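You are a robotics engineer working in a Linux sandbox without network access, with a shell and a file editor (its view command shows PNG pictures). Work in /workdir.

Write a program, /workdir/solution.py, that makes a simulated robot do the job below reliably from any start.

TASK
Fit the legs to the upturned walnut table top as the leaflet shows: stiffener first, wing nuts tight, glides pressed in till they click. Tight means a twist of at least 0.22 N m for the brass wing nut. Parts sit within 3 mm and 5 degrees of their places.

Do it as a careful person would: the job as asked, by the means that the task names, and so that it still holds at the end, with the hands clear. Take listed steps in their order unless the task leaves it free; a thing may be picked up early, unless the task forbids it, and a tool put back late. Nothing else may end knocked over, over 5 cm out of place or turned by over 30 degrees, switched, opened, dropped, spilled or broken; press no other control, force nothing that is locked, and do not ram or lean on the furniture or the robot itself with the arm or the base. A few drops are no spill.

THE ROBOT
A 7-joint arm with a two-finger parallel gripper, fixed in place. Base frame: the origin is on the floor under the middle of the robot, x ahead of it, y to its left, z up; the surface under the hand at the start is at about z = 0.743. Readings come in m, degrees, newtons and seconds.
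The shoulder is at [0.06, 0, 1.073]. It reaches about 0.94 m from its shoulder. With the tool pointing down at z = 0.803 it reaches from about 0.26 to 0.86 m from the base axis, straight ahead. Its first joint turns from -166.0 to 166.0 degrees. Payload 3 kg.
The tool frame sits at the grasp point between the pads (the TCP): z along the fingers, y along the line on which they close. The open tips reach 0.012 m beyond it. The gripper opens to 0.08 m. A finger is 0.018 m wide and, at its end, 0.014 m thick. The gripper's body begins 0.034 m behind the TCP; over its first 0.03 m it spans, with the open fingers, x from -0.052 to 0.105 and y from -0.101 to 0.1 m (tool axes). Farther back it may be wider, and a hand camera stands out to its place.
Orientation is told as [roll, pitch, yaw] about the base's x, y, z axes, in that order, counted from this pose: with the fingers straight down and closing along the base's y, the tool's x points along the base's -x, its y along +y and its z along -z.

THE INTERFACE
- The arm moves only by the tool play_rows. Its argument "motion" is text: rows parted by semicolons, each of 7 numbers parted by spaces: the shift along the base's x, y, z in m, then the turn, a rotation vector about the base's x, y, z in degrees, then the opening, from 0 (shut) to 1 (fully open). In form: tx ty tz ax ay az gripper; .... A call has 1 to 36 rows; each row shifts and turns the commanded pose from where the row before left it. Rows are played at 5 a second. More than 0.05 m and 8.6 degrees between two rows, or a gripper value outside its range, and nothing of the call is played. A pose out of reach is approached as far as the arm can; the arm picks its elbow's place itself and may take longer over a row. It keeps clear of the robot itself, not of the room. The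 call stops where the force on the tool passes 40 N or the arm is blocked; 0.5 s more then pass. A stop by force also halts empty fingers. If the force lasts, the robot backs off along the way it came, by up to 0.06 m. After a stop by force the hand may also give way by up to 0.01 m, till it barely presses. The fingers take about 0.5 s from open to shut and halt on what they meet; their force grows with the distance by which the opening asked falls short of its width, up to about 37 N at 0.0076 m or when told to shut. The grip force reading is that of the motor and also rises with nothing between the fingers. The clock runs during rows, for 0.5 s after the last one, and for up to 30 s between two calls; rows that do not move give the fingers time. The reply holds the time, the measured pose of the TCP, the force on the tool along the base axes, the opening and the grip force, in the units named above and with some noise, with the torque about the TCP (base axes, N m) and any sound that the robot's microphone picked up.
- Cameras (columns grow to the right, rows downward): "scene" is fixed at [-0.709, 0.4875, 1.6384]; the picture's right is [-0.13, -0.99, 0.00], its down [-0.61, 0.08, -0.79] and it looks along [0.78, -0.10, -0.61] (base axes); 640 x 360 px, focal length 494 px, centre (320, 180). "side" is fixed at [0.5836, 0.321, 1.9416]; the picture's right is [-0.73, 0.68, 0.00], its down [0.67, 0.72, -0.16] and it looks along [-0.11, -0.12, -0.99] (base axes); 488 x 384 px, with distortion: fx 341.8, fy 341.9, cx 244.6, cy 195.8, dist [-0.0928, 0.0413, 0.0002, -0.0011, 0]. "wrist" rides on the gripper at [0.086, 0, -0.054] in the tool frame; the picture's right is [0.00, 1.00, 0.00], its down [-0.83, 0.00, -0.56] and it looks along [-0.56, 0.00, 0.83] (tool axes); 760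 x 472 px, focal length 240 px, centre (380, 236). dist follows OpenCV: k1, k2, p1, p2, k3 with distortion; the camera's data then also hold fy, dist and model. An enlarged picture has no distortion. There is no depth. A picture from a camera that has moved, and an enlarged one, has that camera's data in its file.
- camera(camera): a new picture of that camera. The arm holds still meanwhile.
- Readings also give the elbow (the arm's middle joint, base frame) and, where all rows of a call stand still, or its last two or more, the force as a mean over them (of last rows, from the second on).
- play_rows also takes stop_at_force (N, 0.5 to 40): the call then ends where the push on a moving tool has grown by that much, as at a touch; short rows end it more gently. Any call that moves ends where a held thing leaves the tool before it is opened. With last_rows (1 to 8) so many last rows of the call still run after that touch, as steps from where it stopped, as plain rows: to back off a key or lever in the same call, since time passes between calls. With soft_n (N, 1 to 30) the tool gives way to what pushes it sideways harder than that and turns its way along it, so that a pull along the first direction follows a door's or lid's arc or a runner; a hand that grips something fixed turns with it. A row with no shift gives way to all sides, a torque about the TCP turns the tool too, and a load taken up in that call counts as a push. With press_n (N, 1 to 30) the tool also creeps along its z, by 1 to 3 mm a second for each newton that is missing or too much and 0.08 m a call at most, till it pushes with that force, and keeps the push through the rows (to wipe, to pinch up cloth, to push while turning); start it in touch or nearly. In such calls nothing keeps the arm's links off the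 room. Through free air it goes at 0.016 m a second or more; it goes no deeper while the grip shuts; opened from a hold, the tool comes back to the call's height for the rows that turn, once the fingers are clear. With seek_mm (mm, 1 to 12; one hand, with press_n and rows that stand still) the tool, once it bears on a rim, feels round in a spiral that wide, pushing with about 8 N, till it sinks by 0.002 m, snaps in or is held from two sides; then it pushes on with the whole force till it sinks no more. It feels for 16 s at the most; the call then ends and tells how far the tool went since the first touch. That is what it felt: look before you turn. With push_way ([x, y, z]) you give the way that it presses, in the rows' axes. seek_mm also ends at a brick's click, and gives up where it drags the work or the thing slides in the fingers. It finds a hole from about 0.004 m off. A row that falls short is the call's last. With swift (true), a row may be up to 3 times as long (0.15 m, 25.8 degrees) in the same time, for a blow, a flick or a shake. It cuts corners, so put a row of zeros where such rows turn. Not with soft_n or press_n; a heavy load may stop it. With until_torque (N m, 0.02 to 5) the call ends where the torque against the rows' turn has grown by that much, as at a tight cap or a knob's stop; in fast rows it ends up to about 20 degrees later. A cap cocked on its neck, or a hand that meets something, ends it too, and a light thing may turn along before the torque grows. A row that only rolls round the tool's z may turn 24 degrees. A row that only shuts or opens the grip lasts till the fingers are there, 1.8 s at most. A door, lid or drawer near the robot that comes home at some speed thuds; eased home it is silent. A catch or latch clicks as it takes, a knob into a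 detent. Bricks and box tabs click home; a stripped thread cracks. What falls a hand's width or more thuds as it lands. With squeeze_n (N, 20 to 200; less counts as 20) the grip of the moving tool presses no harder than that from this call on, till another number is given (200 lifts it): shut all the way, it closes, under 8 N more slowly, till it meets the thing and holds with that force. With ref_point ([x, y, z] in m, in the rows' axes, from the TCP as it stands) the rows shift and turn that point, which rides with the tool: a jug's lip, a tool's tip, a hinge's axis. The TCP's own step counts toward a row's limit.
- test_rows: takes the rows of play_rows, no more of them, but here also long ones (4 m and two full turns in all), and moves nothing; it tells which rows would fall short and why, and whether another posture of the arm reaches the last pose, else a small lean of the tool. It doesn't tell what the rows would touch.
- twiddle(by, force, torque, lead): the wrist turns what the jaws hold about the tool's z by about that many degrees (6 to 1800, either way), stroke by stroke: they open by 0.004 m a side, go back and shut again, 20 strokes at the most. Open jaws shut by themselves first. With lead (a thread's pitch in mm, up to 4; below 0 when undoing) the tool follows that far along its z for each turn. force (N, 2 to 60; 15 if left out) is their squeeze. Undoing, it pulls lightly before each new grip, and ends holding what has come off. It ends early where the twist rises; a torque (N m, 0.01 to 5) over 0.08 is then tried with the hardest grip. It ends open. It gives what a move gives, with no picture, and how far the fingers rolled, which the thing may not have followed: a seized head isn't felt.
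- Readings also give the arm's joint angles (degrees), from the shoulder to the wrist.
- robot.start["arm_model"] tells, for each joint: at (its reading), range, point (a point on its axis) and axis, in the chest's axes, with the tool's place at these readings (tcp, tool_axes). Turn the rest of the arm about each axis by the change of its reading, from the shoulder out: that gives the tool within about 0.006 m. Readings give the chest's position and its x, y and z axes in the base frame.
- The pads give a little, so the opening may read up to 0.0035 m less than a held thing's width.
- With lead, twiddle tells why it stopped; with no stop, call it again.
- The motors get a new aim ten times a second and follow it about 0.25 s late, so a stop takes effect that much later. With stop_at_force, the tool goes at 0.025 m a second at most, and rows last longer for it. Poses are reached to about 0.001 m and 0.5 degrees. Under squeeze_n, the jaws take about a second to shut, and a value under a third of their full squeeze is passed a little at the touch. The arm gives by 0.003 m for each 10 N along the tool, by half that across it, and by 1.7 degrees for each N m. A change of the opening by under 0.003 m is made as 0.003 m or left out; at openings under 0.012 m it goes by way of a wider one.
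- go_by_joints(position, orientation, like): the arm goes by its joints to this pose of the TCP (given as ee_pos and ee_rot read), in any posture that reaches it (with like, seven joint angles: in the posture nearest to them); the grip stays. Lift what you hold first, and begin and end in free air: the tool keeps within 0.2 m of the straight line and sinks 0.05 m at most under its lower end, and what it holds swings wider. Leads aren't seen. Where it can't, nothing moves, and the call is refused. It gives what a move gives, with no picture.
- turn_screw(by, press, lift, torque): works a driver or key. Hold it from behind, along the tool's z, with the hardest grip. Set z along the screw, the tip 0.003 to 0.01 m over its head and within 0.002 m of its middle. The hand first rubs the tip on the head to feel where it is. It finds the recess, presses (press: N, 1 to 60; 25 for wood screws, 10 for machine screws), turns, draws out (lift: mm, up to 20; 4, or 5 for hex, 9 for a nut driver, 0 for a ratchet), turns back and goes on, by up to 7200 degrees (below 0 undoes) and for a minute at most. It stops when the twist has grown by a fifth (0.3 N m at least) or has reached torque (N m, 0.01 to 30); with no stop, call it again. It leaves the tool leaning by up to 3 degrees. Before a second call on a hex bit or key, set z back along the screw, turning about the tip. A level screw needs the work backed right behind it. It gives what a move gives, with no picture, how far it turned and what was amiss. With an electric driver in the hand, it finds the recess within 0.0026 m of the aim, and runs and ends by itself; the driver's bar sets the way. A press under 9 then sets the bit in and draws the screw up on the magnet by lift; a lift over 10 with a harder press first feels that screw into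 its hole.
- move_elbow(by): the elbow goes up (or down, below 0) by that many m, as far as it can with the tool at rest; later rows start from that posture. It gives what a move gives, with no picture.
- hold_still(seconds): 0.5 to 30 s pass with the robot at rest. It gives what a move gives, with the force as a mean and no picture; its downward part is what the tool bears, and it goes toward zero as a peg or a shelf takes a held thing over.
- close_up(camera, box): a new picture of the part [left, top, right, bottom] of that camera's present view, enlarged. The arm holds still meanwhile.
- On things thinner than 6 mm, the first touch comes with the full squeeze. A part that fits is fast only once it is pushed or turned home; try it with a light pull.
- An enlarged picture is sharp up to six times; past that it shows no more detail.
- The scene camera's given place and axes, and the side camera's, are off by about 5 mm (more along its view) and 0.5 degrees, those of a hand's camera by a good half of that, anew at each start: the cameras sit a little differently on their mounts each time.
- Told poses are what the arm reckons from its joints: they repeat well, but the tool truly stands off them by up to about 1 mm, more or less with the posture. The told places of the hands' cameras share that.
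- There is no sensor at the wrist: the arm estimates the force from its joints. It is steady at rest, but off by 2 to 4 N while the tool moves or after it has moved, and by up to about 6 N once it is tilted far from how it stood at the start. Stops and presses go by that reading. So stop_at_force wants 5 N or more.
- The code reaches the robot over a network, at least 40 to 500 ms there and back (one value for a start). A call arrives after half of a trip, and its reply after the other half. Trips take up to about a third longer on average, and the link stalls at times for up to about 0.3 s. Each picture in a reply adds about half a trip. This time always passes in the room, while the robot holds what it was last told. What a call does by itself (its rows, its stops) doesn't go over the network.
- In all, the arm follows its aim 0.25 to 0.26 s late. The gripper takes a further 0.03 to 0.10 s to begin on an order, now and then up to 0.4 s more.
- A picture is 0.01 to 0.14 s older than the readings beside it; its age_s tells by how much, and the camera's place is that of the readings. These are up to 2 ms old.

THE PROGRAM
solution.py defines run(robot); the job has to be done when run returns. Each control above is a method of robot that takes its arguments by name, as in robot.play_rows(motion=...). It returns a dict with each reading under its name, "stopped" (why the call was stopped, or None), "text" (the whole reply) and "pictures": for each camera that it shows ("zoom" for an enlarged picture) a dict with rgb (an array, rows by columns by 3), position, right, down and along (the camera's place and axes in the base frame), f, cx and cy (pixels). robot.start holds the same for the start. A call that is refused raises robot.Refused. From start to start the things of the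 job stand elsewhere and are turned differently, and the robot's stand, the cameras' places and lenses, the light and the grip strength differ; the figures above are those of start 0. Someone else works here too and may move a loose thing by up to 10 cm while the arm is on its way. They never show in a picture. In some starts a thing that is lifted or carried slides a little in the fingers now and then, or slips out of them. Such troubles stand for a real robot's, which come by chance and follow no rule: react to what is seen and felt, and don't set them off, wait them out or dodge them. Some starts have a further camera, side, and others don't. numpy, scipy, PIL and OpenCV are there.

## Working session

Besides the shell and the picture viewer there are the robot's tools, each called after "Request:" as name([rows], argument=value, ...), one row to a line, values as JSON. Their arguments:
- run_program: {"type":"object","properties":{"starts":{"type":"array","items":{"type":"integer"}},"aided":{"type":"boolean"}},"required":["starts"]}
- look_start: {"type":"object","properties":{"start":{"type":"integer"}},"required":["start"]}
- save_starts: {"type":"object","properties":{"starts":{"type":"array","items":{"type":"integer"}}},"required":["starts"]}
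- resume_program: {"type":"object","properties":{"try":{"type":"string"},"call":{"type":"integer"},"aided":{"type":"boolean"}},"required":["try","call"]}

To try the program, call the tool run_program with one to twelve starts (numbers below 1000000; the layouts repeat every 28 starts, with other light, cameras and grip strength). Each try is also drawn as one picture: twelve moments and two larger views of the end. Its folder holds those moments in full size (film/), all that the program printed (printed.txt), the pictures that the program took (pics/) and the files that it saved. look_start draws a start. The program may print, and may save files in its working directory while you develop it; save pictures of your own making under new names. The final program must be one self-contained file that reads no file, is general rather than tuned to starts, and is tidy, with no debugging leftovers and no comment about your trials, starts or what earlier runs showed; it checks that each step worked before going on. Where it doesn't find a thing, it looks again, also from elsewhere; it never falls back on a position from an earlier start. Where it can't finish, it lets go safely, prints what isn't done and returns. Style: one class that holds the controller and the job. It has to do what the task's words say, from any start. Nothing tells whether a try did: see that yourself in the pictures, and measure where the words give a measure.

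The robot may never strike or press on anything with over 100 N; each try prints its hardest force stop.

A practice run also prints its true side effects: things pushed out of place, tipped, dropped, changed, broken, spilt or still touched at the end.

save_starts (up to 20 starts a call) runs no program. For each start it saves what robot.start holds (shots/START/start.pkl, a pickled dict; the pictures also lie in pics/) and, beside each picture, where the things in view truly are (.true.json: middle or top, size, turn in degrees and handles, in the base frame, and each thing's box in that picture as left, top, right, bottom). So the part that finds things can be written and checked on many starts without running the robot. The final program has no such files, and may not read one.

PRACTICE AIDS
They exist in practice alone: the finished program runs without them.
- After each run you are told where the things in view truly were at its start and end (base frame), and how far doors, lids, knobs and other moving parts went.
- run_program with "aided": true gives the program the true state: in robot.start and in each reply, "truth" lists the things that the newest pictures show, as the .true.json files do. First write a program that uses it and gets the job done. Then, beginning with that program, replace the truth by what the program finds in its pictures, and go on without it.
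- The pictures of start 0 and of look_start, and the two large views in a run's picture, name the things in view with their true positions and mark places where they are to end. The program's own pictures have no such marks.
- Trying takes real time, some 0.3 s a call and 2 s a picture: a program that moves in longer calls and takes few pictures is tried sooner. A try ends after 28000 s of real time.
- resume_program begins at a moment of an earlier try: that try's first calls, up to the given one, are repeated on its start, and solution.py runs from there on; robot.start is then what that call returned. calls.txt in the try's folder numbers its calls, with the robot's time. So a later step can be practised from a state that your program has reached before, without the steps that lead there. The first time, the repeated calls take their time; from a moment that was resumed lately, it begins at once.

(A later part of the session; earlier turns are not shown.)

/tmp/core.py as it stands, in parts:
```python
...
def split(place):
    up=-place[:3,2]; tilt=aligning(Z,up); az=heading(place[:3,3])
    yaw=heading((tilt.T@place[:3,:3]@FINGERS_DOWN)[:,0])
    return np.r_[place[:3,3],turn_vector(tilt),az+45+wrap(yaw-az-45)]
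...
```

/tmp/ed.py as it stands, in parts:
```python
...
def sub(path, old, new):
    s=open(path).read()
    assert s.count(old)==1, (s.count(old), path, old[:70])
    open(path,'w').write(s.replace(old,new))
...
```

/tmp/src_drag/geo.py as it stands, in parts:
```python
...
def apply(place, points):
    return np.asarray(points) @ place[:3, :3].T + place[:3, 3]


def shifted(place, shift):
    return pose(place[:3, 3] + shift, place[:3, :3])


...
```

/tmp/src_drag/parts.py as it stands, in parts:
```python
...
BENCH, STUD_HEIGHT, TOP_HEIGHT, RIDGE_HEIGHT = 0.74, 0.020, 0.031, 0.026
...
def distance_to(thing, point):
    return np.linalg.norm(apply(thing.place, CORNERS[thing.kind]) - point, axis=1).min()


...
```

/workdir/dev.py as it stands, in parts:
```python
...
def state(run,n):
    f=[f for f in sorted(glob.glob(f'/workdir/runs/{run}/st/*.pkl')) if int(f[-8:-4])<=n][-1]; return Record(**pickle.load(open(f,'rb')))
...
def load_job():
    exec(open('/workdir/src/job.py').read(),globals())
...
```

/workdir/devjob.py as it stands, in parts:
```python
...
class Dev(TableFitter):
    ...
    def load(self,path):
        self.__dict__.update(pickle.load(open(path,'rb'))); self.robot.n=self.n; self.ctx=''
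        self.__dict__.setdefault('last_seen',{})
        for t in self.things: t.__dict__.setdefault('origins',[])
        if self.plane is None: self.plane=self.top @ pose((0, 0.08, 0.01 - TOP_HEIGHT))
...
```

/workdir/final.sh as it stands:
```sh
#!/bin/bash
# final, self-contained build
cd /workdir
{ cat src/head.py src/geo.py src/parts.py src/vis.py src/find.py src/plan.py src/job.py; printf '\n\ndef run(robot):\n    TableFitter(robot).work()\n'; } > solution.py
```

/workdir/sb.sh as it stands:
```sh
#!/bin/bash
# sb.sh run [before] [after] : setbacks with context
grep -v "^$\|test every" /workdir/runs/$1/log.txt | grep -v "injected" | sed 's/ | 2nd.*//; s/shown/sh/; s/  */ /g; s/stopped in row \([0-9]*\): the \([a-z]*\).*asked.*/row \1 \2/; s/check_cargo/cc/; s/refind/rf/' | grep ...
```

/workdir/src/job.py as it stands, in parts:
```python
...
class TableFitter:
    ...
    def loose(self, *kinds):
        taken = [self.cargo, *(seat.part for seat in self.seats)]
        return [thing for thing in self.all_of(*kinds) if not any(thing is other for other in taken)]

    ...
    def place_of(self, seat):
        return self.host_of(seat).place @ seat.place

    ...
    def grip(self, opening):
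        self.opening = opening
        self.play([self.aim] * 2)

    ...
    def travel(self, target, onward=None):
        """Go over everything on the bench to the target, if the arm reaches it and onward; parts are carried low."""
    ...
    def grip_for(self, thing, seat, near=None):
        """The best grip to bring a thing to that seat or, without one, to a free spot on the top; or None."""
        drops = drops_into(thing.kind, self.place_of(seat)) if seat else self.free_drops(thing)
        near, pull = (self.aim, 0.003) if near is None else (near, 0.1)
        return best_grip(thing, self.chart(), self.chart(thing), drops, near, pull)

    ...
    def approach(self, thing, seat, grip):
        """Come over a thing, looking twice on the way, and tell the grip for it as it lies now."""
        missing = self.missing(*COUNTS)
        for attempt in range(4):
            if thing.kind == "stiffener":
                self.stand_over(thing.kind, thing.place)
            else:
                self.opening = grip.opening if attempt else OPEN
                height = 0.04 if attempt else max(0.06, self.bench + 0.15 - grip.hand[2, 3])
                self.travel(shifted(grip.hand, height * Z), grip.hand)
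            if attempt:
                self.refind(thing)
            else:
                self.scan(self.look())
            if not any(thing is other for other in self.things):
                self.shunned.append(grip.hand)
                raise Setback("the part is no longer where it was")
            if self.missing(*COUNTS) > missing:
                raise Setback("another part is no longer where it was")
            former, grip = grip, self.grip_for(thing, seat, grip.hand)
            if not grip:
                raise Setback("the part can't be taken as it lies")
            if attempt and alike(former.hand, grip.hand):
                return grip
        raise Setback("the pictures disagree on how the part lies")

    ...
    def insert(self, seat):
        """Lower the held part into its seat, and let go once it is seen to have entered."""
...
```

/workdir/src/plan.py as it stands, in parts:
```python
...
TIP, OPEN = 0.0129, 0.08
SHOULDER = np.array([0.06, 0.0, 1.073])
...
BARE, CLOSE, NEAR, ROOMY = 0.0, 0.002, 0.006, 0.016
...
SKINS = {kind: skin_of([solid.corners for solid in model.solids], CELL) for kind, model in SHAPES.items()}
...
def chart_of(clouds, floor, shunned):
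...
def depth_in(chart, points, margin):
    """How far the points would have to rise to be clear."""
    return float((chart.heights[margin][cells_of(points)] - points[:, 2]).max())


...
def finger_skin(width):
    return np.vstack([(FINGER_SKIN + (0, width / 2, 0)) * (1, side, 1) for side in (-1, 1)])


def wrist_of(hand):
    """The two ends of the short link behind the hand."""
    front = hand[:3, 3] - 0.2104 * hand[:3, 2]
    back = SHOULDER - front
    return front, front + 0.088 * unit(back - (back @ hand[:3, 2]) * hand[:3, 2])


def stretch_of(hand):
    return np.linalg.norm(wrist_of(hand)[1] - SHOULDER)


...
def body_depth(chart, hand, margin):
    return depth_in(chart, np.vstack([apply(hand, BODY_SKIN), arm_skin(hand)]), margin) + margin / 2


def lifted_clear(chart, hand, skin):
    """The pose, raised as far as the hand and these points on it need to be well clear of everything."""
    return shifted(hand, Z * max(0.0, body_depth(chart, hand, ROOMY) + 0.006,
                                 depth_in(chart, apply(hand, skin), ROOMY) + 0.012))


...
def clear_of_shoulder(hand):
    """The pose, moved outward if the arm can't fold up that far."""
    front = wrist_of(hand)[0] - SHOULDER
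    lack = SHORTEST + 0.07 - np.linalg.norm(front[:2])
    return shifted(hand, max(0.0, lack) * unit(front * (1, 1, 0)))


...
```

View /workdir/runs/067_start115/film.png

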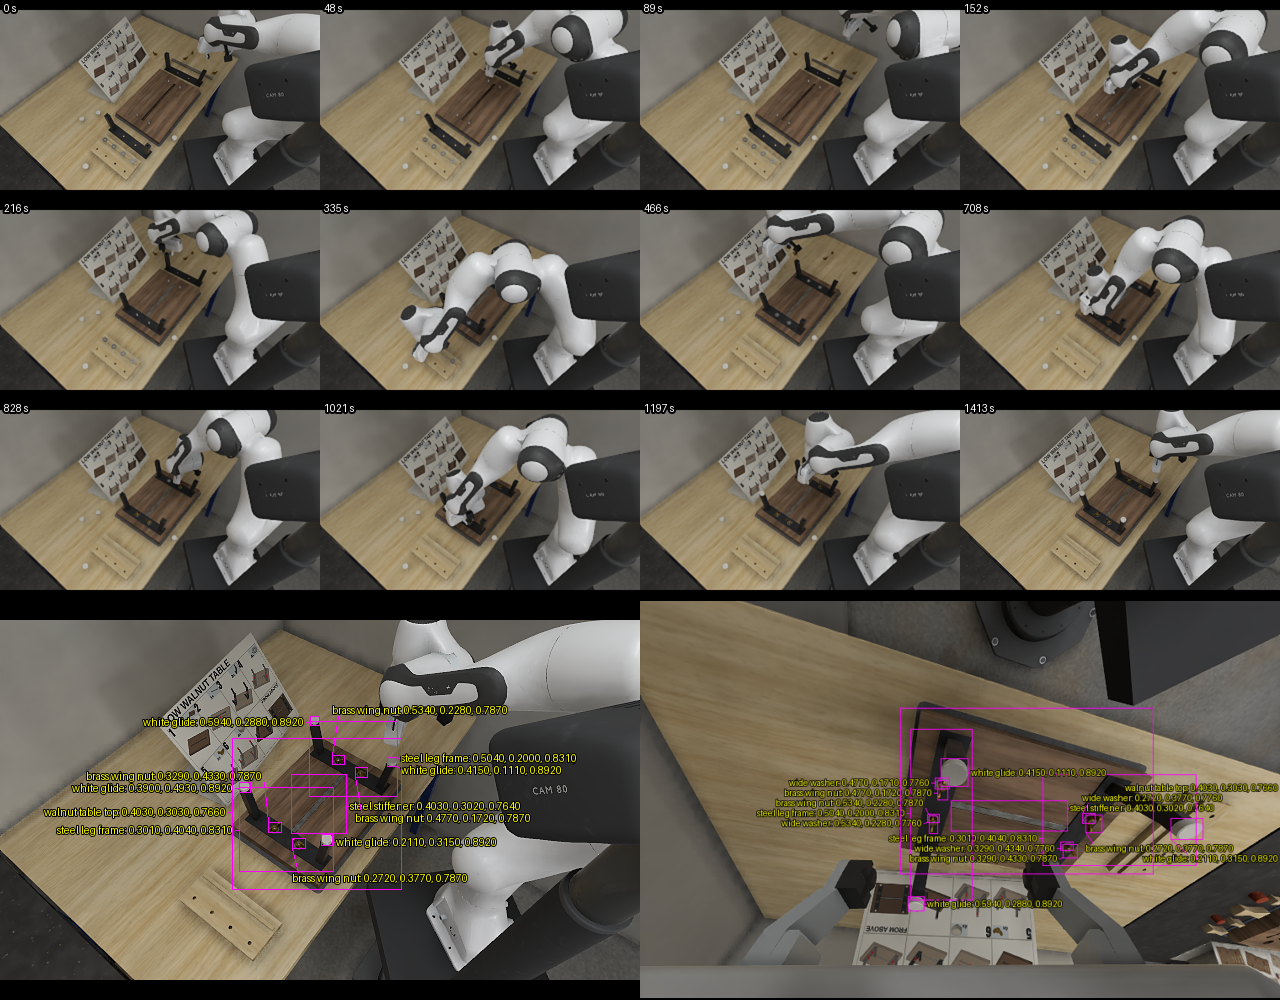

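```bash
cd /workdir && cat > /tmp/t31.py <<'EOF'
import pickle,sys,numpy as np,glob
sys.path.insert(0,'/workdir')
from dev import *
st=pickle.load(open(sorted(glob.glob('/workdir/shots/*/start.pkl'))[0],'rb'))
am=st['arm_model']; print(type(am), am if len(str(am))<2500 else str(am)[:2500])
rows=[]
for r in sorted(glob.glob('/workdir/runs/06[27]_*/joints.pkl')):
    f=open(r,'rb'); L=[]
    while True:
        try: L.append(pickle.load(f))
        except EOFError: break
    big=[(n,round(j[3]),round(stretch_of(h),3),round(np.linalg.norm((wrist_of(h)[0]-SHOULDER)[:2]),3),(s or '')[:25]) for n,h,j,e,s in L if j[3]>164]
    print(r.split('/')[-2],len(L),max(j[3] for _,_,j,_,_ in L),big[:8])
EOF
python3 /tmp/t31.py
```

```text
<class 'dict'> {'at': [31.46, -18.06, 1.66, 141.68, 0.63, 56.42, 32.77], 'range': [[-164.0, 164.0], [-99.0, 99.0], [-164.0, 164.0], [6.0, 174.0], [-164.0, 164.0], [-33.0, 179.0], [-209.0, 119.0]], 'point': [[0.06, 0.0, 0.0], [0.06, 0.0, 0.0], [-0.0236, -0.0511, 0.3004], [0.0421, -0.0082, 0.326], [0.3491, 0.19, 0.182], [0.3491, 0.19, 0.182], [0.4231, 0.2375, 0.075]], 'axis': [[0.0, 0.0, 1.0], [-0.5219, 0.853, 0.0], [-0.2644, -0.1618, 0.9507], [-0.5452, 0.8383, -0.009], [0.7007, 0.4498, -0.5538], [-0.5401, 0.8416, 0.0002], [-0.0008, -0.0003, -1.0]], 'slides': [False, False, False, False, False, False, False], 'tcp': [0.423, 0.2375, -0.025], 'tool_axes': [[-1.0, 0.0015, 0.0008], [0.0015, 1.0, -0.0003], [-0.0008, -0.0003, -1.0]]}
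062_start68 352 163.5 []
062_start69 340 165.1 [(562, 165, np.float64(0.266), np.float64(0.348), ''), (563, 165, np.float64(0.265), np.float64(0.347), ''), (564, 165, np.float64(0.264), np.float64(0.348), 'stopped in row 7: the for'), (565, 165, np.float64(0.263), np.float64(0.348), 'stopped in row 2: it sank'), (567, 165, np.float64(0.263), np.float64(0.347), ''), (568, 164, np.float64(0.269), np.float64(0.347), '')]
062_start70 365 163.8 []
062_start71 367 161.5 []
062_start72 407 158.3 []
062_start73 370 166.6 [(600, 166, np.float64(0.261), np.float64(0.339), ''), (602, 166, np.float64(0.257), np.float64(0.339), ''), (603, 167, np.float64(0.255), np.float64(0.339), ''), (605, 167, np.float64(0.255), np.float64(0.339), ''), (606, 166, np.float64(0.262), np.float64(0.338), '')]
062_start74 429 166.5 [(563, 165, np.float64(0.262), np.float64(0.339), ''), (565, 166, np.float64(0.258), np.float64(0.339), ''), (566, 166, np.float64(0.255), np.float64(0.339), ''), (568, 166, np.float64(0.256), np.float64(0.34), ''), (569, 165, np.float64(0.262), np.float64(0.339), '')]
062_start75 363 165.6 [(397, 164, np.float64(0.265), np.float64(0.349), ''), (405, 165, np.float64(0.264), np.float64(0.352), ''), (592, 165, np.float64(0.266), np.float64(0.337), ''), (593, 166, np.float64(0.262), np.float64(0.337), ''), (595, 166, np.float64(0.262), np.float64(0.337), ''), (596, 164, np.float64(0.271), np.float64(0.336), '')]
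062_start76 367 162.9 []
062_start77 351 151.7 []
062_start84 378 163.4 []
062_start92 400 150.6 []
067_start106 469 163.6 []
067_start107 374 164.0 []
067_start108 398 162.7 []
067_start109 374 168.7 [(503, 169, np.float64(0.239), np.float64(0.326), ''), (596, 164, np.float64(0.268), np.float64(0.352), ''), (598, 164, np.float64(0.268), np.float64(0.352), '')]
067_start110 393 152.7 []
067_start111 390 156.3 []
067_start112 466 164.4 [(732, 164, np.float64(0.267), np.float64(0.354), ''), (735, 164, np.float64(0.267), np.float64(0.353), '')]
067_start113 404 154.2 []
067_start114 391 163.8 []
067_start115 404 172.3 [(531, 172, np.float64(0.206), np.float64(0.293), 'stopped in row 22: the fo'), (532, 172, np.float64(0.209), np.float64(0.294), ''), (533, 172, np.float64(0.209), np.float64(0.294), ''), (546, 168, np.float64(0.222), np.float64(0.305), ''), (574, 164, np.float64(0.269), np.float64(0.351), ''), (575, 164, np.float64(0.268), np.float64(0.35), 'stopped in row 14: the fo')]
067_start116 398 155.5 []
067_start117 507 159.4 []
```

```bash
cd /workdir && W=200 ./sb.sh 067_start117 6 3 | head -90
```

```text
120 >> take frame frame t=225
126 rf frame OK [290.8 6. -30.5] yaw 1 tilt 0.2 sup 0.99 sh 0.85 ovl 0.95
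133 shut pos [769.4 192. 833.7] F [ 0.83 -0.17 -1.66] Tz -0.22 w 0.0217 
134 >> insert frame t=238
136 forget frame [213.5 3. 37.1] yaw 0 tilt 0.4
136 LOST pos [713.4 244.4 901.5] F [-0.8 1.3 -2.4] Tz -0.18 w 0.0 stopped in row 6: the held thing left the tool; the commanded pose is now the measured one 
136 SETBACK in line_up the part has slipped out of the fingers
136 >> recover t=240
140 scan frame OK [266.8 5.8 -30.3] yaw 4 tilt 0.3 sup 0.94 sh 0.94 ovl 0.89
143 check_top leaflet OK [ 66.7 240.7 -30.7] yaw -4 tilt 0.0 sup 1.05 sh 0.38 ovl 0.81
--
404 stroke lean -12 lag 65 room 120 T [ 0.04 0.13 0.27 0.31 0.35 0.19 0.16 0.26 0.33 0.15 0.23 -0.08 0.08 -0.03 0.17 -0.01 0.17 0.04 -0.1 0.05 -0.04 -0.19 -0.25 -0.37 -0.4 -0.36 -0.36 -0.19 -0.13 -0.2
 -0.16 -0.08 -0.02 -0.09 -0.22] w 0.015
407 rf nut OK [-144.8 39.9 6.4] yaw -155 tilt 0.3 sup 0.96 sh 0.42 ovl 0.88
410 unwind [105.8 32.2 -49.2 128.6 25.1 29.2 57.9] [ 38.2 2.1 -1.9 115.6 0.1 62.3 0. ]
415 STOP pos [395.3 440.9 794.5] F [-9.6 12.9 -2. ] Tz 0.03 w 0.0238 row 5 torque
435 STOP pos [409.5 433. 796.4] F [11.2 9.1 -0.6] Tz -0.07 w 0.0109 
436 SETBACK in tighten the arm has fallen short
436 >> recover t=898
442 check_top leaflet OK [ 67.1 240.6 -30.7] yaw -4 tilt 0.0 sup 1.05 sh 0.35 ovl 0.84
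442 check_top top OK [ 7.7 -7.5 0. ] yaw 0 tilt 0.0 sup 0.86 sh 0.95 ovl 0.73
--
716 rf glide OK [144.6 124.8 112.5] yaw 30 tilt 0.7 sup 0.79 sh 0.31 ovl 0.96
716 misfit 0.5 up 1.7
716 >> press glide t=1499
720 STOP pos [666.6 284.2 914.7] F [-1.5 -0.4 1.3] Tz -0.2 w 0.0 row 19 force
723 rf glide OK [144.4 124.3 111.9] yaw 30 tilt 0.8 sup 0.78 sh 0.29 ovl 0.96
723 misfit 0.4 up 1.0
723 MOVE glide [-460.2 190.7 -9.9] yaw 45 tilt 179.8 STAGE lean 41 cost 16.0 w 0.026 [0. 0. 0.02]
723 >> take glide t=1531
729 rf glide OK [-459.2 190. -10.6] yaw 45 tilt 178.9 sup 0.72 sh 1.00 ovl 0.97
736 shut pos [280.2 753.5 757.2] F [-1.3 -0.26 0.02] Tz -0.13 w 0.0248 
```

```bash
cd /workdir && tail -8 dev.py; cat > /tmp/t32.py <<'EOF'
import pickle,sys,numpy as np,glob
sys.path.insert(0,'/workdir')
from dev import *
S=state('067_start115',529)
bench=S.things[0].place[2,3]-TOP_HEIGHT
chart=chart_of([apply(t.place,SKINS[t.kind]) for t in S.things],bench,[])
f=open('/workdir/runs/067_start115/joints.pkl','rb')
while True:
    n,hand,j,el,s=pickle.load(f)
    if n in (531,546):
        for z in (hand[2,3],bench+0.15):
            h=shifted(hand,(z-hand[2,3])*Z)
            print(n,round(z,4),[round(depth_in(chart,apply(h,finger_skin(OPEN)),m),4) for m in (BARE,CLOSE,NEAR,ROOMY)],[round(body_depth(chart,h,m),4) for m in (BARE,NEAR)])
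    if n>546: break
print(bench,[ (t.kind,apply(t.place,SKINS[t.kind])[:,2].max().round(4)) for t in S.things if t.kind in('frame','glide')])
EOF
python3 /tmp/t32.py
```

```text
def load_job():
    exec(open('/workdir/src/job.py').read(),globals())
def offline(run,n):
    """a TableFitter in the state of picture n"""
    load_job(); c=TableFitter.__new__(TableFitter); c.__dict__.update(vars(state(run,n)))
    v=run_view(run,n); c.things=v.things; c.held=v.held
    r=Rotation.from_matrix(v.hand[:3,:3]@FINGERS_DOWN.T).as_euler('xyz',degrees=True)
    c.reading=dict(ee_pos=v.hand[:3,3],ee_rot=r,gripper_width=0.02); return c,v
531 0.8999 [-0.0, -0.0, 0.0064, 0.0065] [-0.1554, -0.1465]
531 0.8895 [0.0104, 0.0104, 0.0168, 0.0169] [-0.145, -0.1361]
546 0.8912 [0.0028, 0.0084, 0.014, 0.0142] [-0.1341, -0.1295]
546 0.8895 [0.0045, 0.0101, 0.0157, 0.0159] [-0.1324, -0.1278]
0.7394999999999999 [('frame', np.float64(0.8908)), ('frame', np.float64(0.8914)), ('glide', np.float64(0.7604)), ('glide', np.float64(0.7608)), ('glide', np.float64(0.7608)), ('glide', np.float64(0.9028))]
```

```bash
cd /workdir && cat /tmp/ed.py; grep -n "" runs/067_start117/log.txt | sed -n '/^[0-9]*:33[0-9] /,/^[0-9]*:48[0-9] /p' | cut -d: -f2- | sed 's/ | 2nd.*//' | cut -c1-230 | head -70; cat /tmp/ver.py
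```

```text
J='/workdir/src/job.py'; P='/workdir/src/plan.py'; F='/workdir/src/find.py'; D='/workdir/devjob.py'; R='/workdir/src/parts.py'; V='/workdir/src/vis.py'; G='/workdir/src/geo.py'
def sub(path, old, new):
    s=open(path).read()
    assert s.count(old)==1, (s.count(old), path, old[:70])
    open(path,'w').write(s.replace(old,new))
def between(path, a, b, new):
    s=open(path).read(); i=s.index(a); j=s.index(b,i); open(path,'w').write(s[:i]+new+s[j:])
336   shut pos [814.9  64.5 754.7] F [-1.35  2.15 -3.29] Tz -0.08 w 0.015  
337 >> insert nut t=622
340    check_cargo nut OK slip [ 0.08 -0.18 -0.55  0.53 -0.65  0.83] sup 1.02 shown 1.00 ovl 0.91
340   host top [-0.66 -0.23  0.02  0.   -0.    0.02] sup 0.87
342 STOP pos [399.5 435.5 799.5] F [ 0.4  1.9 -1.8] Tz -0.07 w 0.0147 stopped in row 8: the force on the tool changed by as much as was asked; the commanded pos 
343    check_cargo nut OK slip [-2.85 -0.16  1.9   0.67 -0.81  6.34] sup 0.60 shown 0.71 ovl 0.94
343   misfit 2.8 up 7.1
347    refind nut OK [-146.1   38.8   12.6] yaw -141 tilt 0.9 sup 0.90 shown 0.64 ovl 0.90
347   misfit 1.6 up 6.8
350 unwind [  17.7   24.2   33.8  125.5  -22.3   37.1 -122.5] [ 23.8   2.3  12.7 115.5  -0.5  62.5   0.4]
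350 >> tighten nut t=648
356 STOP pos [437.6 406.1 799.7] F [-0.6  1.6 -2. ] Tz -0.3 w 0.0798 stopped in row 2: the force on the tool changed by as much as was asked; the commanded pos 
359    refind nut OK [-145.6   39.2    6.1] yaw -144 tilt 0.7 sup 0.93 shown 0.50 ovl 0.86
367 STOP pos [399.6 435.1 793.9] F [-0.3 -1.7 -1.3] Tz 0.13 w 0.0347 stopped in row 7: the torque grew by the amount asked; the commanded pose is now the measu 
404   stroke lean -12 lag 65 room 120 T [ 0.04  0.13  0.27  0.31  0.35  0.19  0.16  0.26  0.33  0.15  0.23 -0.08  0.08 -0.03  0.17 -0.01  0.17  0.04 -0.1   0.05 -0.04 -0.19 -0.25 -0.37 -0.4  -0.36 -0.36 -0.19 -0.13 -0.2  -0.01 -0.
 -0.16 -0.08 -0.02 -0.09 -0.22] w 0.015
407    refind nut OK [-144.8   39.9    6.4] yaw -155 tilt 0.3 sup 0.96 shown 0.42 ovl 0.88
410 unwind [105.8  32.2 -49.2 128.6  25.1  29.2  57.9] [ 38.2   2.1  -1.9 115.6   0.1  62.3   0. ]
415 STOP pos [395.3 440.9 794.5] F [-9.6 12.9 -2. ] Tz 0.03 w 0.0238 stopped in row 5: the torque grew by the amount asked; the commanded pose is now the measu 
435 STOP pos [409.5 433.  796.4] F [11.2  9.1 -0.6] Tz -0.07 w 0.0109  
436 SETBACK in tighten the arm has fallen short
436 >> recover t=898
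442    check_top leaflet OK [ 67.1 240.6 -30.7] yaw -4 tilt 0.0 sup 1.05 shown 0.35 ovl 0.84
442    check_top top OK [ 7.7 -7.5  0. ] yaw 0 tilt 0.0 sup 0.86 shown 0.95 ovl 0.73
442 TOP shifted [  0.17 -10.76   0.     0.     0.     0.43]
442 >> survey t=910
445 unwind [ 76.7 -23.2 -40.1 142.4 -17.6  57.8   4.1] [ 40.9   2.2  -5.7 115.4   0.5  62.6  -0.4]
445 >> tighten nut t=914
451 STOP pos [400.6 424.1 794.3] F [ 0.5  0.4 -1.9] Tz 0.07 w 0.0143 stopped in row 3: the torque grew by the amount asked; the commanded pose is now the measu 
455   stroke lean -12 lag 52 room 48 T [-0.28  0.07  0.24  0.42  0.48] w 0.015
458    refind nut OK [-144.4   41.4    7.7] yaw 174 tilt 0.8 sup 0.93 shown 0.68 ovl 0.91
458 MOVE nut [422.9 153.3 -30.4] yaw 163 tilt 0.5 seat lean 20 cost 4.7 w 0.039 [0.   0.   0.01]
458 >> take nut nut t=948
464    refind nut OK [425.8 155.2 -29.9] yaw 163 tilt 0.0 sup 0.96 shown 1.00 ovl 0.97
474   shut pos [885.5 105.8 758.3] F [-0.44  0.14 -1.74] Tz -0.06 w 0.0374  
475 >> insert nut t=968
478    check_cargo nut OK slip [ 0.6  -0.1  -0.53  0.17  0.26  0.15] sup 1.02 shown 1.00 ovl 0.90
478   host top [ 0.32  0.81  0.06  0.   -0.    0.03] sup 0.81
480 STOP pos [550.6 164.7 802.9] F [ 0.6  0.7 -3.3] Tz -0.04 w 0.0374 stopped in row 8: the force on the tool changed by as much as was asked; the commanded pos 
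class V(Dev):
    checked=False
    def advance(self,seat):
        if seat.kind=='glide' and not self.checked:
            self.checked=True
            for s in self.seats:
                if s.kind=='nut':
                    try:
                        self.unwind(); y=heading(s.part.place[:3,0]); r=self.stroke(s.part); self.check_seated(s)
                        log('VERIFY',r,'turned %.0f'%((y-heading(s.part.place[:3,0])+20)%180-20),np.array(self.tw))
                    except Setback as e: log('VERIFY failed',e); self.rise(0.06)
        super().advance(seat)
def run(robot):
    c=V(robot); c.limit=12
    try: c.work()
    except Exception: s=traceback.format_exc(); log(s); print(s[-200:])
    log('END')
```

```bash
cd /workdir && cp -r src /tmp/src_ctx12 && cat > /tmp/e1.py <<'EOF'
exec(open('/tmp/ed.py').read())
sub(J,'''            else:
                self.opening = grip.opening if attempt else OPEN
                height = 0.04 if attempt else max(0.06, self.bench + 0.15 - grip.hand[2, 3])
                self.travel(shifted(grip.hand, height * Z), grip.hand)
''','''            elif attempt:
                self.opening = grip.opening
                self.travel(shifted(grip.hand, 0.04 * Z), grip.hand)
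            else:
                self.opening = OPEN
                above = clear_of_shoulder(shifted(grip.hand, max(0.06, self.bench + 0.15 - grip.hand[2, 3]) * Z))
                self.travel(lifted_clear(self.chart(ends=False), above, finger_skin(OPEN)), grip.hand)
''')
EOF
python3 /tmp/e1.py && cat > /tmp/t33.py <<'EOF'
import pickle,sys,numpy as np,glob
sys.path.insert(0,'/workdir')
from dev import *
load_job()
from multiprocessing import Pool
def one(path):
    c=TableFitter.__new__(TableFitter); c.__dict__.update(pickle.load(open(path,'rb')))
    seat=next((s for s in c.seats if not s.done),None)
    if not seat or seat.part or seat.kind=='stiffener' or not c.loose(seat.kind): return []
    spot=c.place_of(seat)[:3,3]; out=[]
    thing=sorted(c.loose(seat.kind),key=lambda p:distance_to(p,spot))[0]
    g=c.grip_for(thing,seat)
    if not g: return []
    old=shifted(g.hand,max(0.06,c.bench+0.15-g.hand[2,3])*Z)
    new=lifted_clear(c.chart(ends=False),clear_of_shoulder(old),finger_skin(OPEN))
    return [(path.split('/')[-3],path[-8:-4],thing.kind,((new-old)[:3,3]*1e3).round(1),round(depth_in(c.chart(ends=False),apply(old,finger_skin(OPEN)),BARE),4),round(stretch_of(new),3))]
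paths=sorted(glob.glob('/workdir/runs/067_*/st/c*.pkl'))
with Pool(8) as p: R=[r for L in p.map(one,paths) for r in L]
print(len(R))
for r in R:
    if np.abs(r[3]).max()>0.5: print(r)
EOF
time python3 /tmp/t33.py
```

```text
multiprocessing.pool.RemoteTraceback: 
"""
Traceback (most recent call last):
  File "/tmp/t33.py", line 7, in one
    c=TableFitter.__new__(TableFitter); c.__dict__.update(pickle.load(open(path,'rb')))
      ^^^^^^^^^^^
NameError: name 'TableFitter' is not defined
"""

The above exception was the direct cause of the following exception:

Traceback (most recent call last):
  File "/tmp/t33.py", line 18, in <module>
    with Pool(8) as p: R=[r for L in p.map(one,paths) for r in L]
                                     ~~~~~^^^^^^^^^^^
NameError: name 'TableFitter' is not defined

real	0m2.692s
user	0m2.723s
sys	0m0.176s
```

```bash
cd /workdir && sed -i 's/^from dev import \*$/exec(open("\/workdir\/dev.py").read())/' /tmp/t33.py && time python3 /tmp/t33.py 2>&1 | tail -50
```

```text
281
('067_start115', '0529', 'glide', array([ 0.1, 11.2, 29.1]), 0.0107, np.float64(0.22))
('067_start115', '0537', 'glide', array([ 0.1, 11.2, 29.1]), 0.0078, np.float64(0.22))
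('067_start115', '0544', 'glide', array([ 0. ,  0. , 28.7]), 0.0111, np.float64(0.223))
real	2m29.066s
user	4m50.290s
sys	0m0.423s
```

```bash
cd /workdir && ./final.sh && wc -l solution.py && awk 'length>120' solution.py | wc -l && python3 - <<'EOF'
import ast,re,collections
src=open('/workdir/solution.py').read(); t=ast.parse(src)
names=collections.Counter(re.findall(r'[A-Za-z_][A-Za-z_0-9]*',src))
defs=[n.name for n in ast.walk(t) if isinstance(n,(ast.FunctionDef,ast.ClassDef))]
tops=[x.id for n in t.body if isinstance(n,ast.Assign) for tg in n.targets for x in ast.walk(tg) if isinstance(x,ast.Name)]
imps=[(a.asname or a.name) for n in t.body if isinstance(n,(ast.Import,ast.ImportFrom)) for a in n.names]
print('unused:',[d for d in defs+tops+imps if names[d]<2])
print('classes:',[n.name for n in ast.walk(t) if isinstance(n,ast.ClassDef)])
print(re.findall(r'.*(?:open\(|pickle|truth|imwrite|print\(|sleep).*',src))
EOF
sed -n 1,330p solution.py
```

```text
2008 solution.py
0
unused: ['__init__']
classes: ['Setback', 'TableFitter']
['                print("Setback:", setback)', '        print("Not done: " + ", ".join(undone) if undone else "The legs are fitted.")']
from contextlib import suppress
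from itertools import groupby, product
from types import SimpleNamespace as Record

import cv2
import numpy as np
from scipy.spatial import ConvexHull
from scipy.spatial.transform import Rotation

# ---------------------------------------------------------------- poses

X, Y, Z = np.eye(3)
FINGERS_DOWN = np.diag([-1.0, 1.0, -1.0])


def unit(vector):
    return vector / (np.linalg.norm(vector, axis=-1, keepdims=True) + 1e-12)


def wrap(degrees, period=360.0):
    return (degrees + period / 2) % period - period / 2


def turn(axis, degrees):
    return Rotation.from_rotvec(np.asarray(axis) * degrees, degrees=True).as_matrix()


def turn_vector(rotation):
    return Rotation.from_matrix(rotation).as_rotvec(degrees=True)


def pose(position=(0, 0, 0), rotation=np.eye(3)):
    result = np.eye(4)
    result[:3, :3], result[:3, 3] = rotation, position
    return result


def level(position, yaw):
    return pose(position, turn(Z, yaw))


def inverse(place):
    return pose(-place[:3, :3].T @ place[:3, 3], place[:3, :3].T)


def apply(place, points):
    return np.asarray(points) @ place[:3, :3].T + place[:3, 3]


def shifted(place, shift):
    return pose(place[:3, 3] + shift, place[:3, :3])


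def spun(place, yaw):
    """The pose turned about its own z."""
    return place @ pose(rotation=turn(Z, yaw))


def nudged(place, change):
    """The pose moved by change[:3] and turned by change[3:] (degrees) about its own origin."""
    return pose(place[:3, 3] + change[:3], turn(change[3:], 1.0) @ place[:3, :3])


def change_between(start, end):
    return np.r_[end[:3, 3] - start[:3, 3], turn_vector(end[:3, :3] @ start[:3, :3].T)]


def heading(vector):
    return np.degrees(np.arctan2(vector[1], vector[0]))


def toward(degrees):
    return np.array([np.cos(np.radians(degrees)), np.sin(np.radians(degrees)), 0.0])


def angle_between(first, second):
    return np.degrees(np.arccos(np.clip(unit(first) @ unit(second), -1, 1)))


def aligning(source, target):
    """The least rotation that takes one direction into another."""
    return turn(unit(np.cross(source, target)), angle_between(source, target))


# ---------------------------------------------------------------- shapes
# A shape has edge samples (point, tangent, normals of the two faces that meet there),
# round walls (x, y, radius, low, high) whose outline depends on the eye, and convex
# solids (corners, planes and whether parts may lie on them) that hide what is behind them.

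def shape(edges=(), walls=(), solids=()):
    return Record(edges=np.array(edges, float).reshape(-1, 4, 3), walls=list(walls), solids=list(solids))


def joined(*shapes):
    return shape(np.concatenate([part.edges for part in shapes]),
                 [wall for part in shapes for wall in part.walls],
                 [solid for part in shapes for solid in part.solids])


def solid_of(corners, bears=False):
    return Record(corners=corners, planes=np.unique(ConvexHull(corners).equations.round(7), axis=0), bears=bears)


def box(low, high, bears=False):
    return solid_of(corners_of(low, high), bears)


def placed(place, solids):
    return [Record(corners=apply(place, solid.corners), planes=solid.planes @ inverse(place), bears=solid.bears)
            for solid in solids]


def skin_of(hulls, spacing):
    """Points all over the surfaces of convex bodies, each given by its corners."""
    points = []
    for corners in hulls:
        for first, second, third in corners[ConvexHull(corners).simplices]:
            longest = np.linalg.norm([second - first, third - second, first - third], axis=1).max()
            shares = np.linspace(0, 1, int(longest / spacing) + 2)
            out, across = (values.reshape(-1, 1) for values in np.meshgrid(shares, shares))
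            points.append(first + out * (second - first + across * (third - second)))
    points = np.vstack([*hulls, *points])
    return points[np.unique((points / spacing).round(), axis=0, return_index=True)[1]]


def corners_of(low, high):
    return np.array(list(product(*zip(low, high))), float)


def line(start, end, first_face, second_face, count):
    start, end = np.array(start, float), np.array(end, float)
    return shape([[start + (end - start) * share, unit(end - start), first_face, second_face]
                  for share in np.linspace(0, 1, count + 2)[1:-1]])


def ring(radius, height, first_face, second_face, at=(0, 0), count=32):
    """A circle round z; each face is given by its normal as (outward, upward)."""
    rays = [toward(angle) for angle in np.arange(count) * 360 / count]
    return shape([[ray * radius + (*at, height), np.cross(Z, ray), ray * first_face[0] + Z * first_face[1],
                   ray * second_face[0] + Z * second_face[1]] for ray in rays])


def hole(radius, height, at=(0, 0), facing=1, count=20):
    return ring(radius, height, (0, facing), (0, facing), at, count)


def drum(radius, low, high, at=(0, 0), bevel=0.0, count=32):
    """An upright cylinder with bevelled rims."""
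    steps = [(radius - bevel, low, (0, -1), (1, -1)), (radius, low + bevel, (1, -1), (1, 0)),
             (radius, high - bevel, (1, 0), (1, 1)), (radius - bevel, high, (1, 1), (0, 1))]
    if not bevel:
        steps = [(radius, low, (0, -1), (1, 0)), (radius, high, (1, 0), (0, 1))]
    rims = joined(*[ring(*step, at, count) for step in steps])
    return shape(rims.edges, [(*at, radius, low + bevel, high - bevel)], [solid_of(rims.edges[:, 0])])


def prism(outline, low, high, counts, rotation=np.eye(3)):
    """A convex outline (anticlockwise) drawn out along z; counts: samples on each side, then on each upright."""
    corners = np.column_stack([outline, np.zeros(len(outline))])
    sides = list(zip(corners, np.roll(corners, -1, axis=0)))
    faces = [unit(np.cross(end - start, Z)) for start, end in sides]
    lines = []
    for index, (start, end) in enumerate(sides):
        lines += [line(start + low * Z, end + low * Z, faces[index], -Z, counts[index]),
                  line(start + high * Z, end + high * Z, faces[index], Z, counts[index]),
                  line(start + low * Z, start + high * Z, faces[index], faces[index - 1], counts[-1])]
    solid = solid_of(np.vstack([corners + low * Z, corners + high * Z]) @ rotation.T)
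    return shape(joined(*lines).edges @ rotation.T, solids=[solid])


def block(low, high, counts):
    outline = [(low[0], low[1]), (high[0], low[1]), (high[0], high[1]), (low[0], high[1])]
    return prism(outline, low[2], high[2], [*counts[:2], *counts])


def slot(half_x, half_y, height, counts):
    corners = [(-half_x, -half_y, height), (half_x, -half_y, height), (half_x, half_y, height),
               (-half_x, half_y, height)]
    return joined(*[line(corners[i], corners[(i + 1) % 4], Z, Z, counts[i % 2]) for i in range(4)])


def samples_of(model, eye):
    """The edge samples together with the outlines of the round walls, as seen from the eye."""
    found = [model.edges]
    for x, y, radius, low, high in model.walls:
        offset = eye[:2] - (x, y)
        spread = np.degrees(np.arccos(min(1.0, radius / (np.linalg.norm(offset) + 1e-9))))
        for side in (-1, 1):
            outline = np.tile([toward(heading(offset) + side * spread) * radius + (x, y, 0), Z,
                               toward(heading(offset)), toward(heading(offset))], (5, 1, 1))
            outline[:, 0, 2] = np.linspace(low, high, 7)[1:-1]
            found.append(outline)
    return np.concatenate(found)


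def hidden(points, eye, solids, skin=0.0002):
    """Which points have one of the solids between them and the eye."""
    rays = eye - points
    result = np.zeros(len(points), bool)
    for solid in solids:
        outside = points @ solid.planes[:, :3].T + solid.planes[:, 3] + skin
        rate = rays @ solid.planes[:, :3].T
        crossing = -outside / np.where(np.abs(rate) < 1e-12, 1e-12, rate)
        enter = np.where(rate <= -1e-12, crossing, 0).max(axis=1)
        leave = np.where(rate > -1e-12, crossing, 1).min(axis=1)
        result |= np.minimum(leave, 1) > np.maximum(enter, 0)
    return result


# ---------------------------------------------------------------- the parts (m, each in its own axes)

STUDS = [np.array([x, y, 0.0]) for x in (-0.145, 0.145) for y in (-0.04, 0.04)]
BENCH, STUD_HEIGHT, TOP_HEIGHT, RIDGE_HEIGHT = 0.74, 0.020, 0.031, 0.026
PLATE, LEG_HEIGHT, LEG_SPAN = 0.004, 0.120, 0.126
BAR = [(-0.0062, 0), (0.0062, 0), (0.007, 0.0008), (0.007, 0.0132), (0.0062, 0.014), (-0.0062, 0.014),
       (-0.007, 0.0132), (-0.007, 0.0008)]
WING = [(0.006, 0.0018), (0.0135, 0.0042), (0.0194, 0.013), (0.0177, 0.0198), (0.0119, 0.0202), (0.0061, 0.0099)]


def top_shape():
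    """The walnut top, counted from its upper face, with the groove, the studs and the rim of its mat."""
    pieces = [slot(0.1522, 0.0076, 0, (60, 6)), slot(0.2, 0.1448, 0, (40, 30))]
    for stud in STUDS:
        shank = drum(0.0039, 0, STUD_HEIGHT - 0.001, stud[:2])
        pieces.append(shape(hole(0.003, STUD_HEIGHT, stud[:2]).edges, shank.walls, shank.solids))
    for side in (-1, 1):
        pieces += [shape(solids=[box((-0.21, side * 0.145, -TOP_HEIGHT), (0.21, side * 0.156, -0.028))]),
                   shape(solids=[box((side * 0.2, -0.156, -TOP_HEIGHT), (side * 0.211, 0.156, -0.028))])]
    return joined(*pieces, shape(solids=[box((-0.2, -0.145, -0.028), (0.2, 0.145, -0.001), bears=True)]))


def holder_shape():
    model = joined(block((-0.052, -0.12, 0), (0.052, 0.12, 0.018), (14, 30, 2)),
                   block((0.0235, -0.115, 0.018), (0.0325, 0.115, RIDGE_HEIGHT), (2, 24, 1)),
                   *[hole(0.004, 0.018, (-0.028, y)) for y in (-0.09, -0.03, 0.03, 0.09)])
    for solid in model.solids:
        solid.bears = True
    return model


def frame_shape():
    pieces = [block((-0.0238, -0.1278, 0), (0.0238, 0.1278, PLATE), (8, 30, 1))]
    pieces[0].solids[0].bears = True
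    slant = [(0.0973, PLATE), (0.1187, PLATE), (LEG_SPAN + 0.0107, 0.108), (LEG_SPAN - 0.0107, 0.108)]
    for side in (-1, 1):
        middle = np.array([0, side * LEG_SPAN, 0])
        pieces += [prism(slant, -0.0107, 0.0107, [3, 14, 3, 14, 3], turn(Z, 90 * side) @ turn(X, 90)),
                   block(middle + (-0.0107, -0.0107, 0.108), middle + (0.0107, 0.0107, LEG_HEIGHT), (8, 8, 2)),
                   hole(0.004, LEG_HEIGHT, middle[:2]), hole(0.005, PLATE, (0, side * 0.04))]
    return joined(*pieces)


SHAPES = {
    "top": top_shape(),
    "holder": holder_shape(),
    "leaflet": joined(prism([(-0.21, 0.006), (0.21, 0.006), (0.21, 0.303), (-0.21, 0.303)], -0.002, 0,
                            [30, 20, 30, 20, 1], turn(X, 60)), shape(solids=[box((-0.21, 0, 0), (0.21, 0.15, 0.005))])),
    "stiffener": prism(BAR, -0.1497, 0.1497, [8, 0] * 4 + [12], turn(unit(X + Y + Z), 120)),
    "frame": frame_shape(),
    "washer": joined(drum(0.012, 0, 0.002), hole(0.0043, 0.002), hole(0.0043, 0, facing=-1)),
    "nut": joined(drum(0.008, 0, 0.010), hole(0.0043, 0.010), hole(0.0043, 0, facing=-1),
                  *[prism(WING, -0.0018, 0.0018, [4] * 6 + [1], turn(Z, yaw) @ turn(X, 90)) for yaw in (0, 180)]),
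    "glide": joined(drum(0.013, 0.010, 0.021, bevel=0.0012), drum(0.0037, 0, 0.0112, bevel=0.001, count=16)),
}
CORNERS = {kind: np.vstack([solid.corners for solid in model.solids]) for kind, model in SHAPES.items()}
COUNTS = {"frame": 2, "stiffener": 1, "glide": 4, "nut": 4, "washer": 4}
SMALL = ("washer", "nut", "glide")

# The attitudes in which a part can lie on a flat surface, upright first, each with the turn after which it repeats.
RESTS = {
    "stiffener": [(np.eye(3), 180)],
    "frame": [(np.eye(3), 180)],
    "washer": [(np.eye(3), 1)],
    "nut": [(np.eye(3), 180), (turn(X, 180), 180), (turn(X, 121), 360),
            *((turn(Y, roll) @ turn(X, 90), 360) for roll in (-19, 0, 19))],
    "glide": [(np.eye(3), 1), (turn(X, 180), 1), (turn(X, 90), 360), (turn(X, 48), 360)],
}

# Further attitudes, of parts that have fallen over or onto the edge of something.
ASKEW = {
    "stiffener": [(turn(Y, pitch) @ turn(X, roll), 180) for pitch in range(-28, 29, 4) for roll in (-30, 0, 30)],
    "washer": [(turn(X, tilt), 360) for tilt in (9, 18, 28, 40, 54, 70)],
    "nut": [(turn(toward(way), 17) @ rotation, 360) for rotation, _ in RESTS["nut"][::2] for way in (0, 90, 180, 270)],
    "glide": [(turn(X, tilt), 360) for tilt in (15, 32, 68, 108, 126, 144, 162)],
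}
CENTRES = {"stiffener": 0.007 * Z, "frame": PLATE * Z, "washer": 0.001 * Z, "nut": 0.009 * Z, "glide": 0.014 * Z}


def seats_in_order():
    """The seats as the leaflet orders them, each with its pose on the top or on the frame that fills its host."""
    def seat(kind, position, host=None):
        return Record(kind=kind, place=pose(position), host=host, part=None, done=False)

    frames = [seat("frame", (x, 0, 0)) for x in (-0.145, 0.145)]
    return [seat("stiffener", (0, 0, -0.014)), *frames,
            *(seat("washer", stud + PLATE * Z) for stud in STUDS),
            *(seat("nut", stud + (PLATE + 0.002) * Z) for stud in STUDS),
            *(seat("glide", (0, y, LEG_HEIGHT - 0.010), frame) for frame in frames for y in (LEG_SPAN, -LEG_SPAN))]


def resting(kind, rotation, centre, height):
    """The pose of a part that lies on a surface of this height, its centre over this point."""
    return pose((*(centre - rotation @ CENTRES[kind])[:2], height - (CORNERS[kind] @ rotation[2]).min()), rotation)


def middle_of(thing):
    return apply(thing.place, CORNERS[thing.kind]).mean(axis=0)


def distance_to(thing, point):
    return np.linalg.norm(apply(thing.place, CORNERS[thing.kind]) - point, axis=1).min()


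def tilt_of(place):
    return angle_between(place[:3, 2], Z)


def finger_solids(width):
    """Both fingers in the tool's axes, a little enlarged but for their gripping faces."""
    pad = corners_of((-0.0098, 0.0, -0.0085), (0.0098, 0.0155, 0.013))
    shank = np.vstack([corners_of((-0.0105, 0.006, -0.006), (0.0105, 0.017, -0.005)),
                       corners_of((-0.012, 0.012, -0.046), (0.012, 0.036, -0.030))])
    return [(piece + (0, width / 2, 0)) * (1, side, 1) for piece in (pad, shank) for side in (-1, 1)]


def hand_solids(width):
    """All of the hand that the wrist camera sees."""
    return [*map(solid_of, finger_solids(width)), box((-0.022, -0.102, -0.05), (0.022, 0.102, -0.034))]
```

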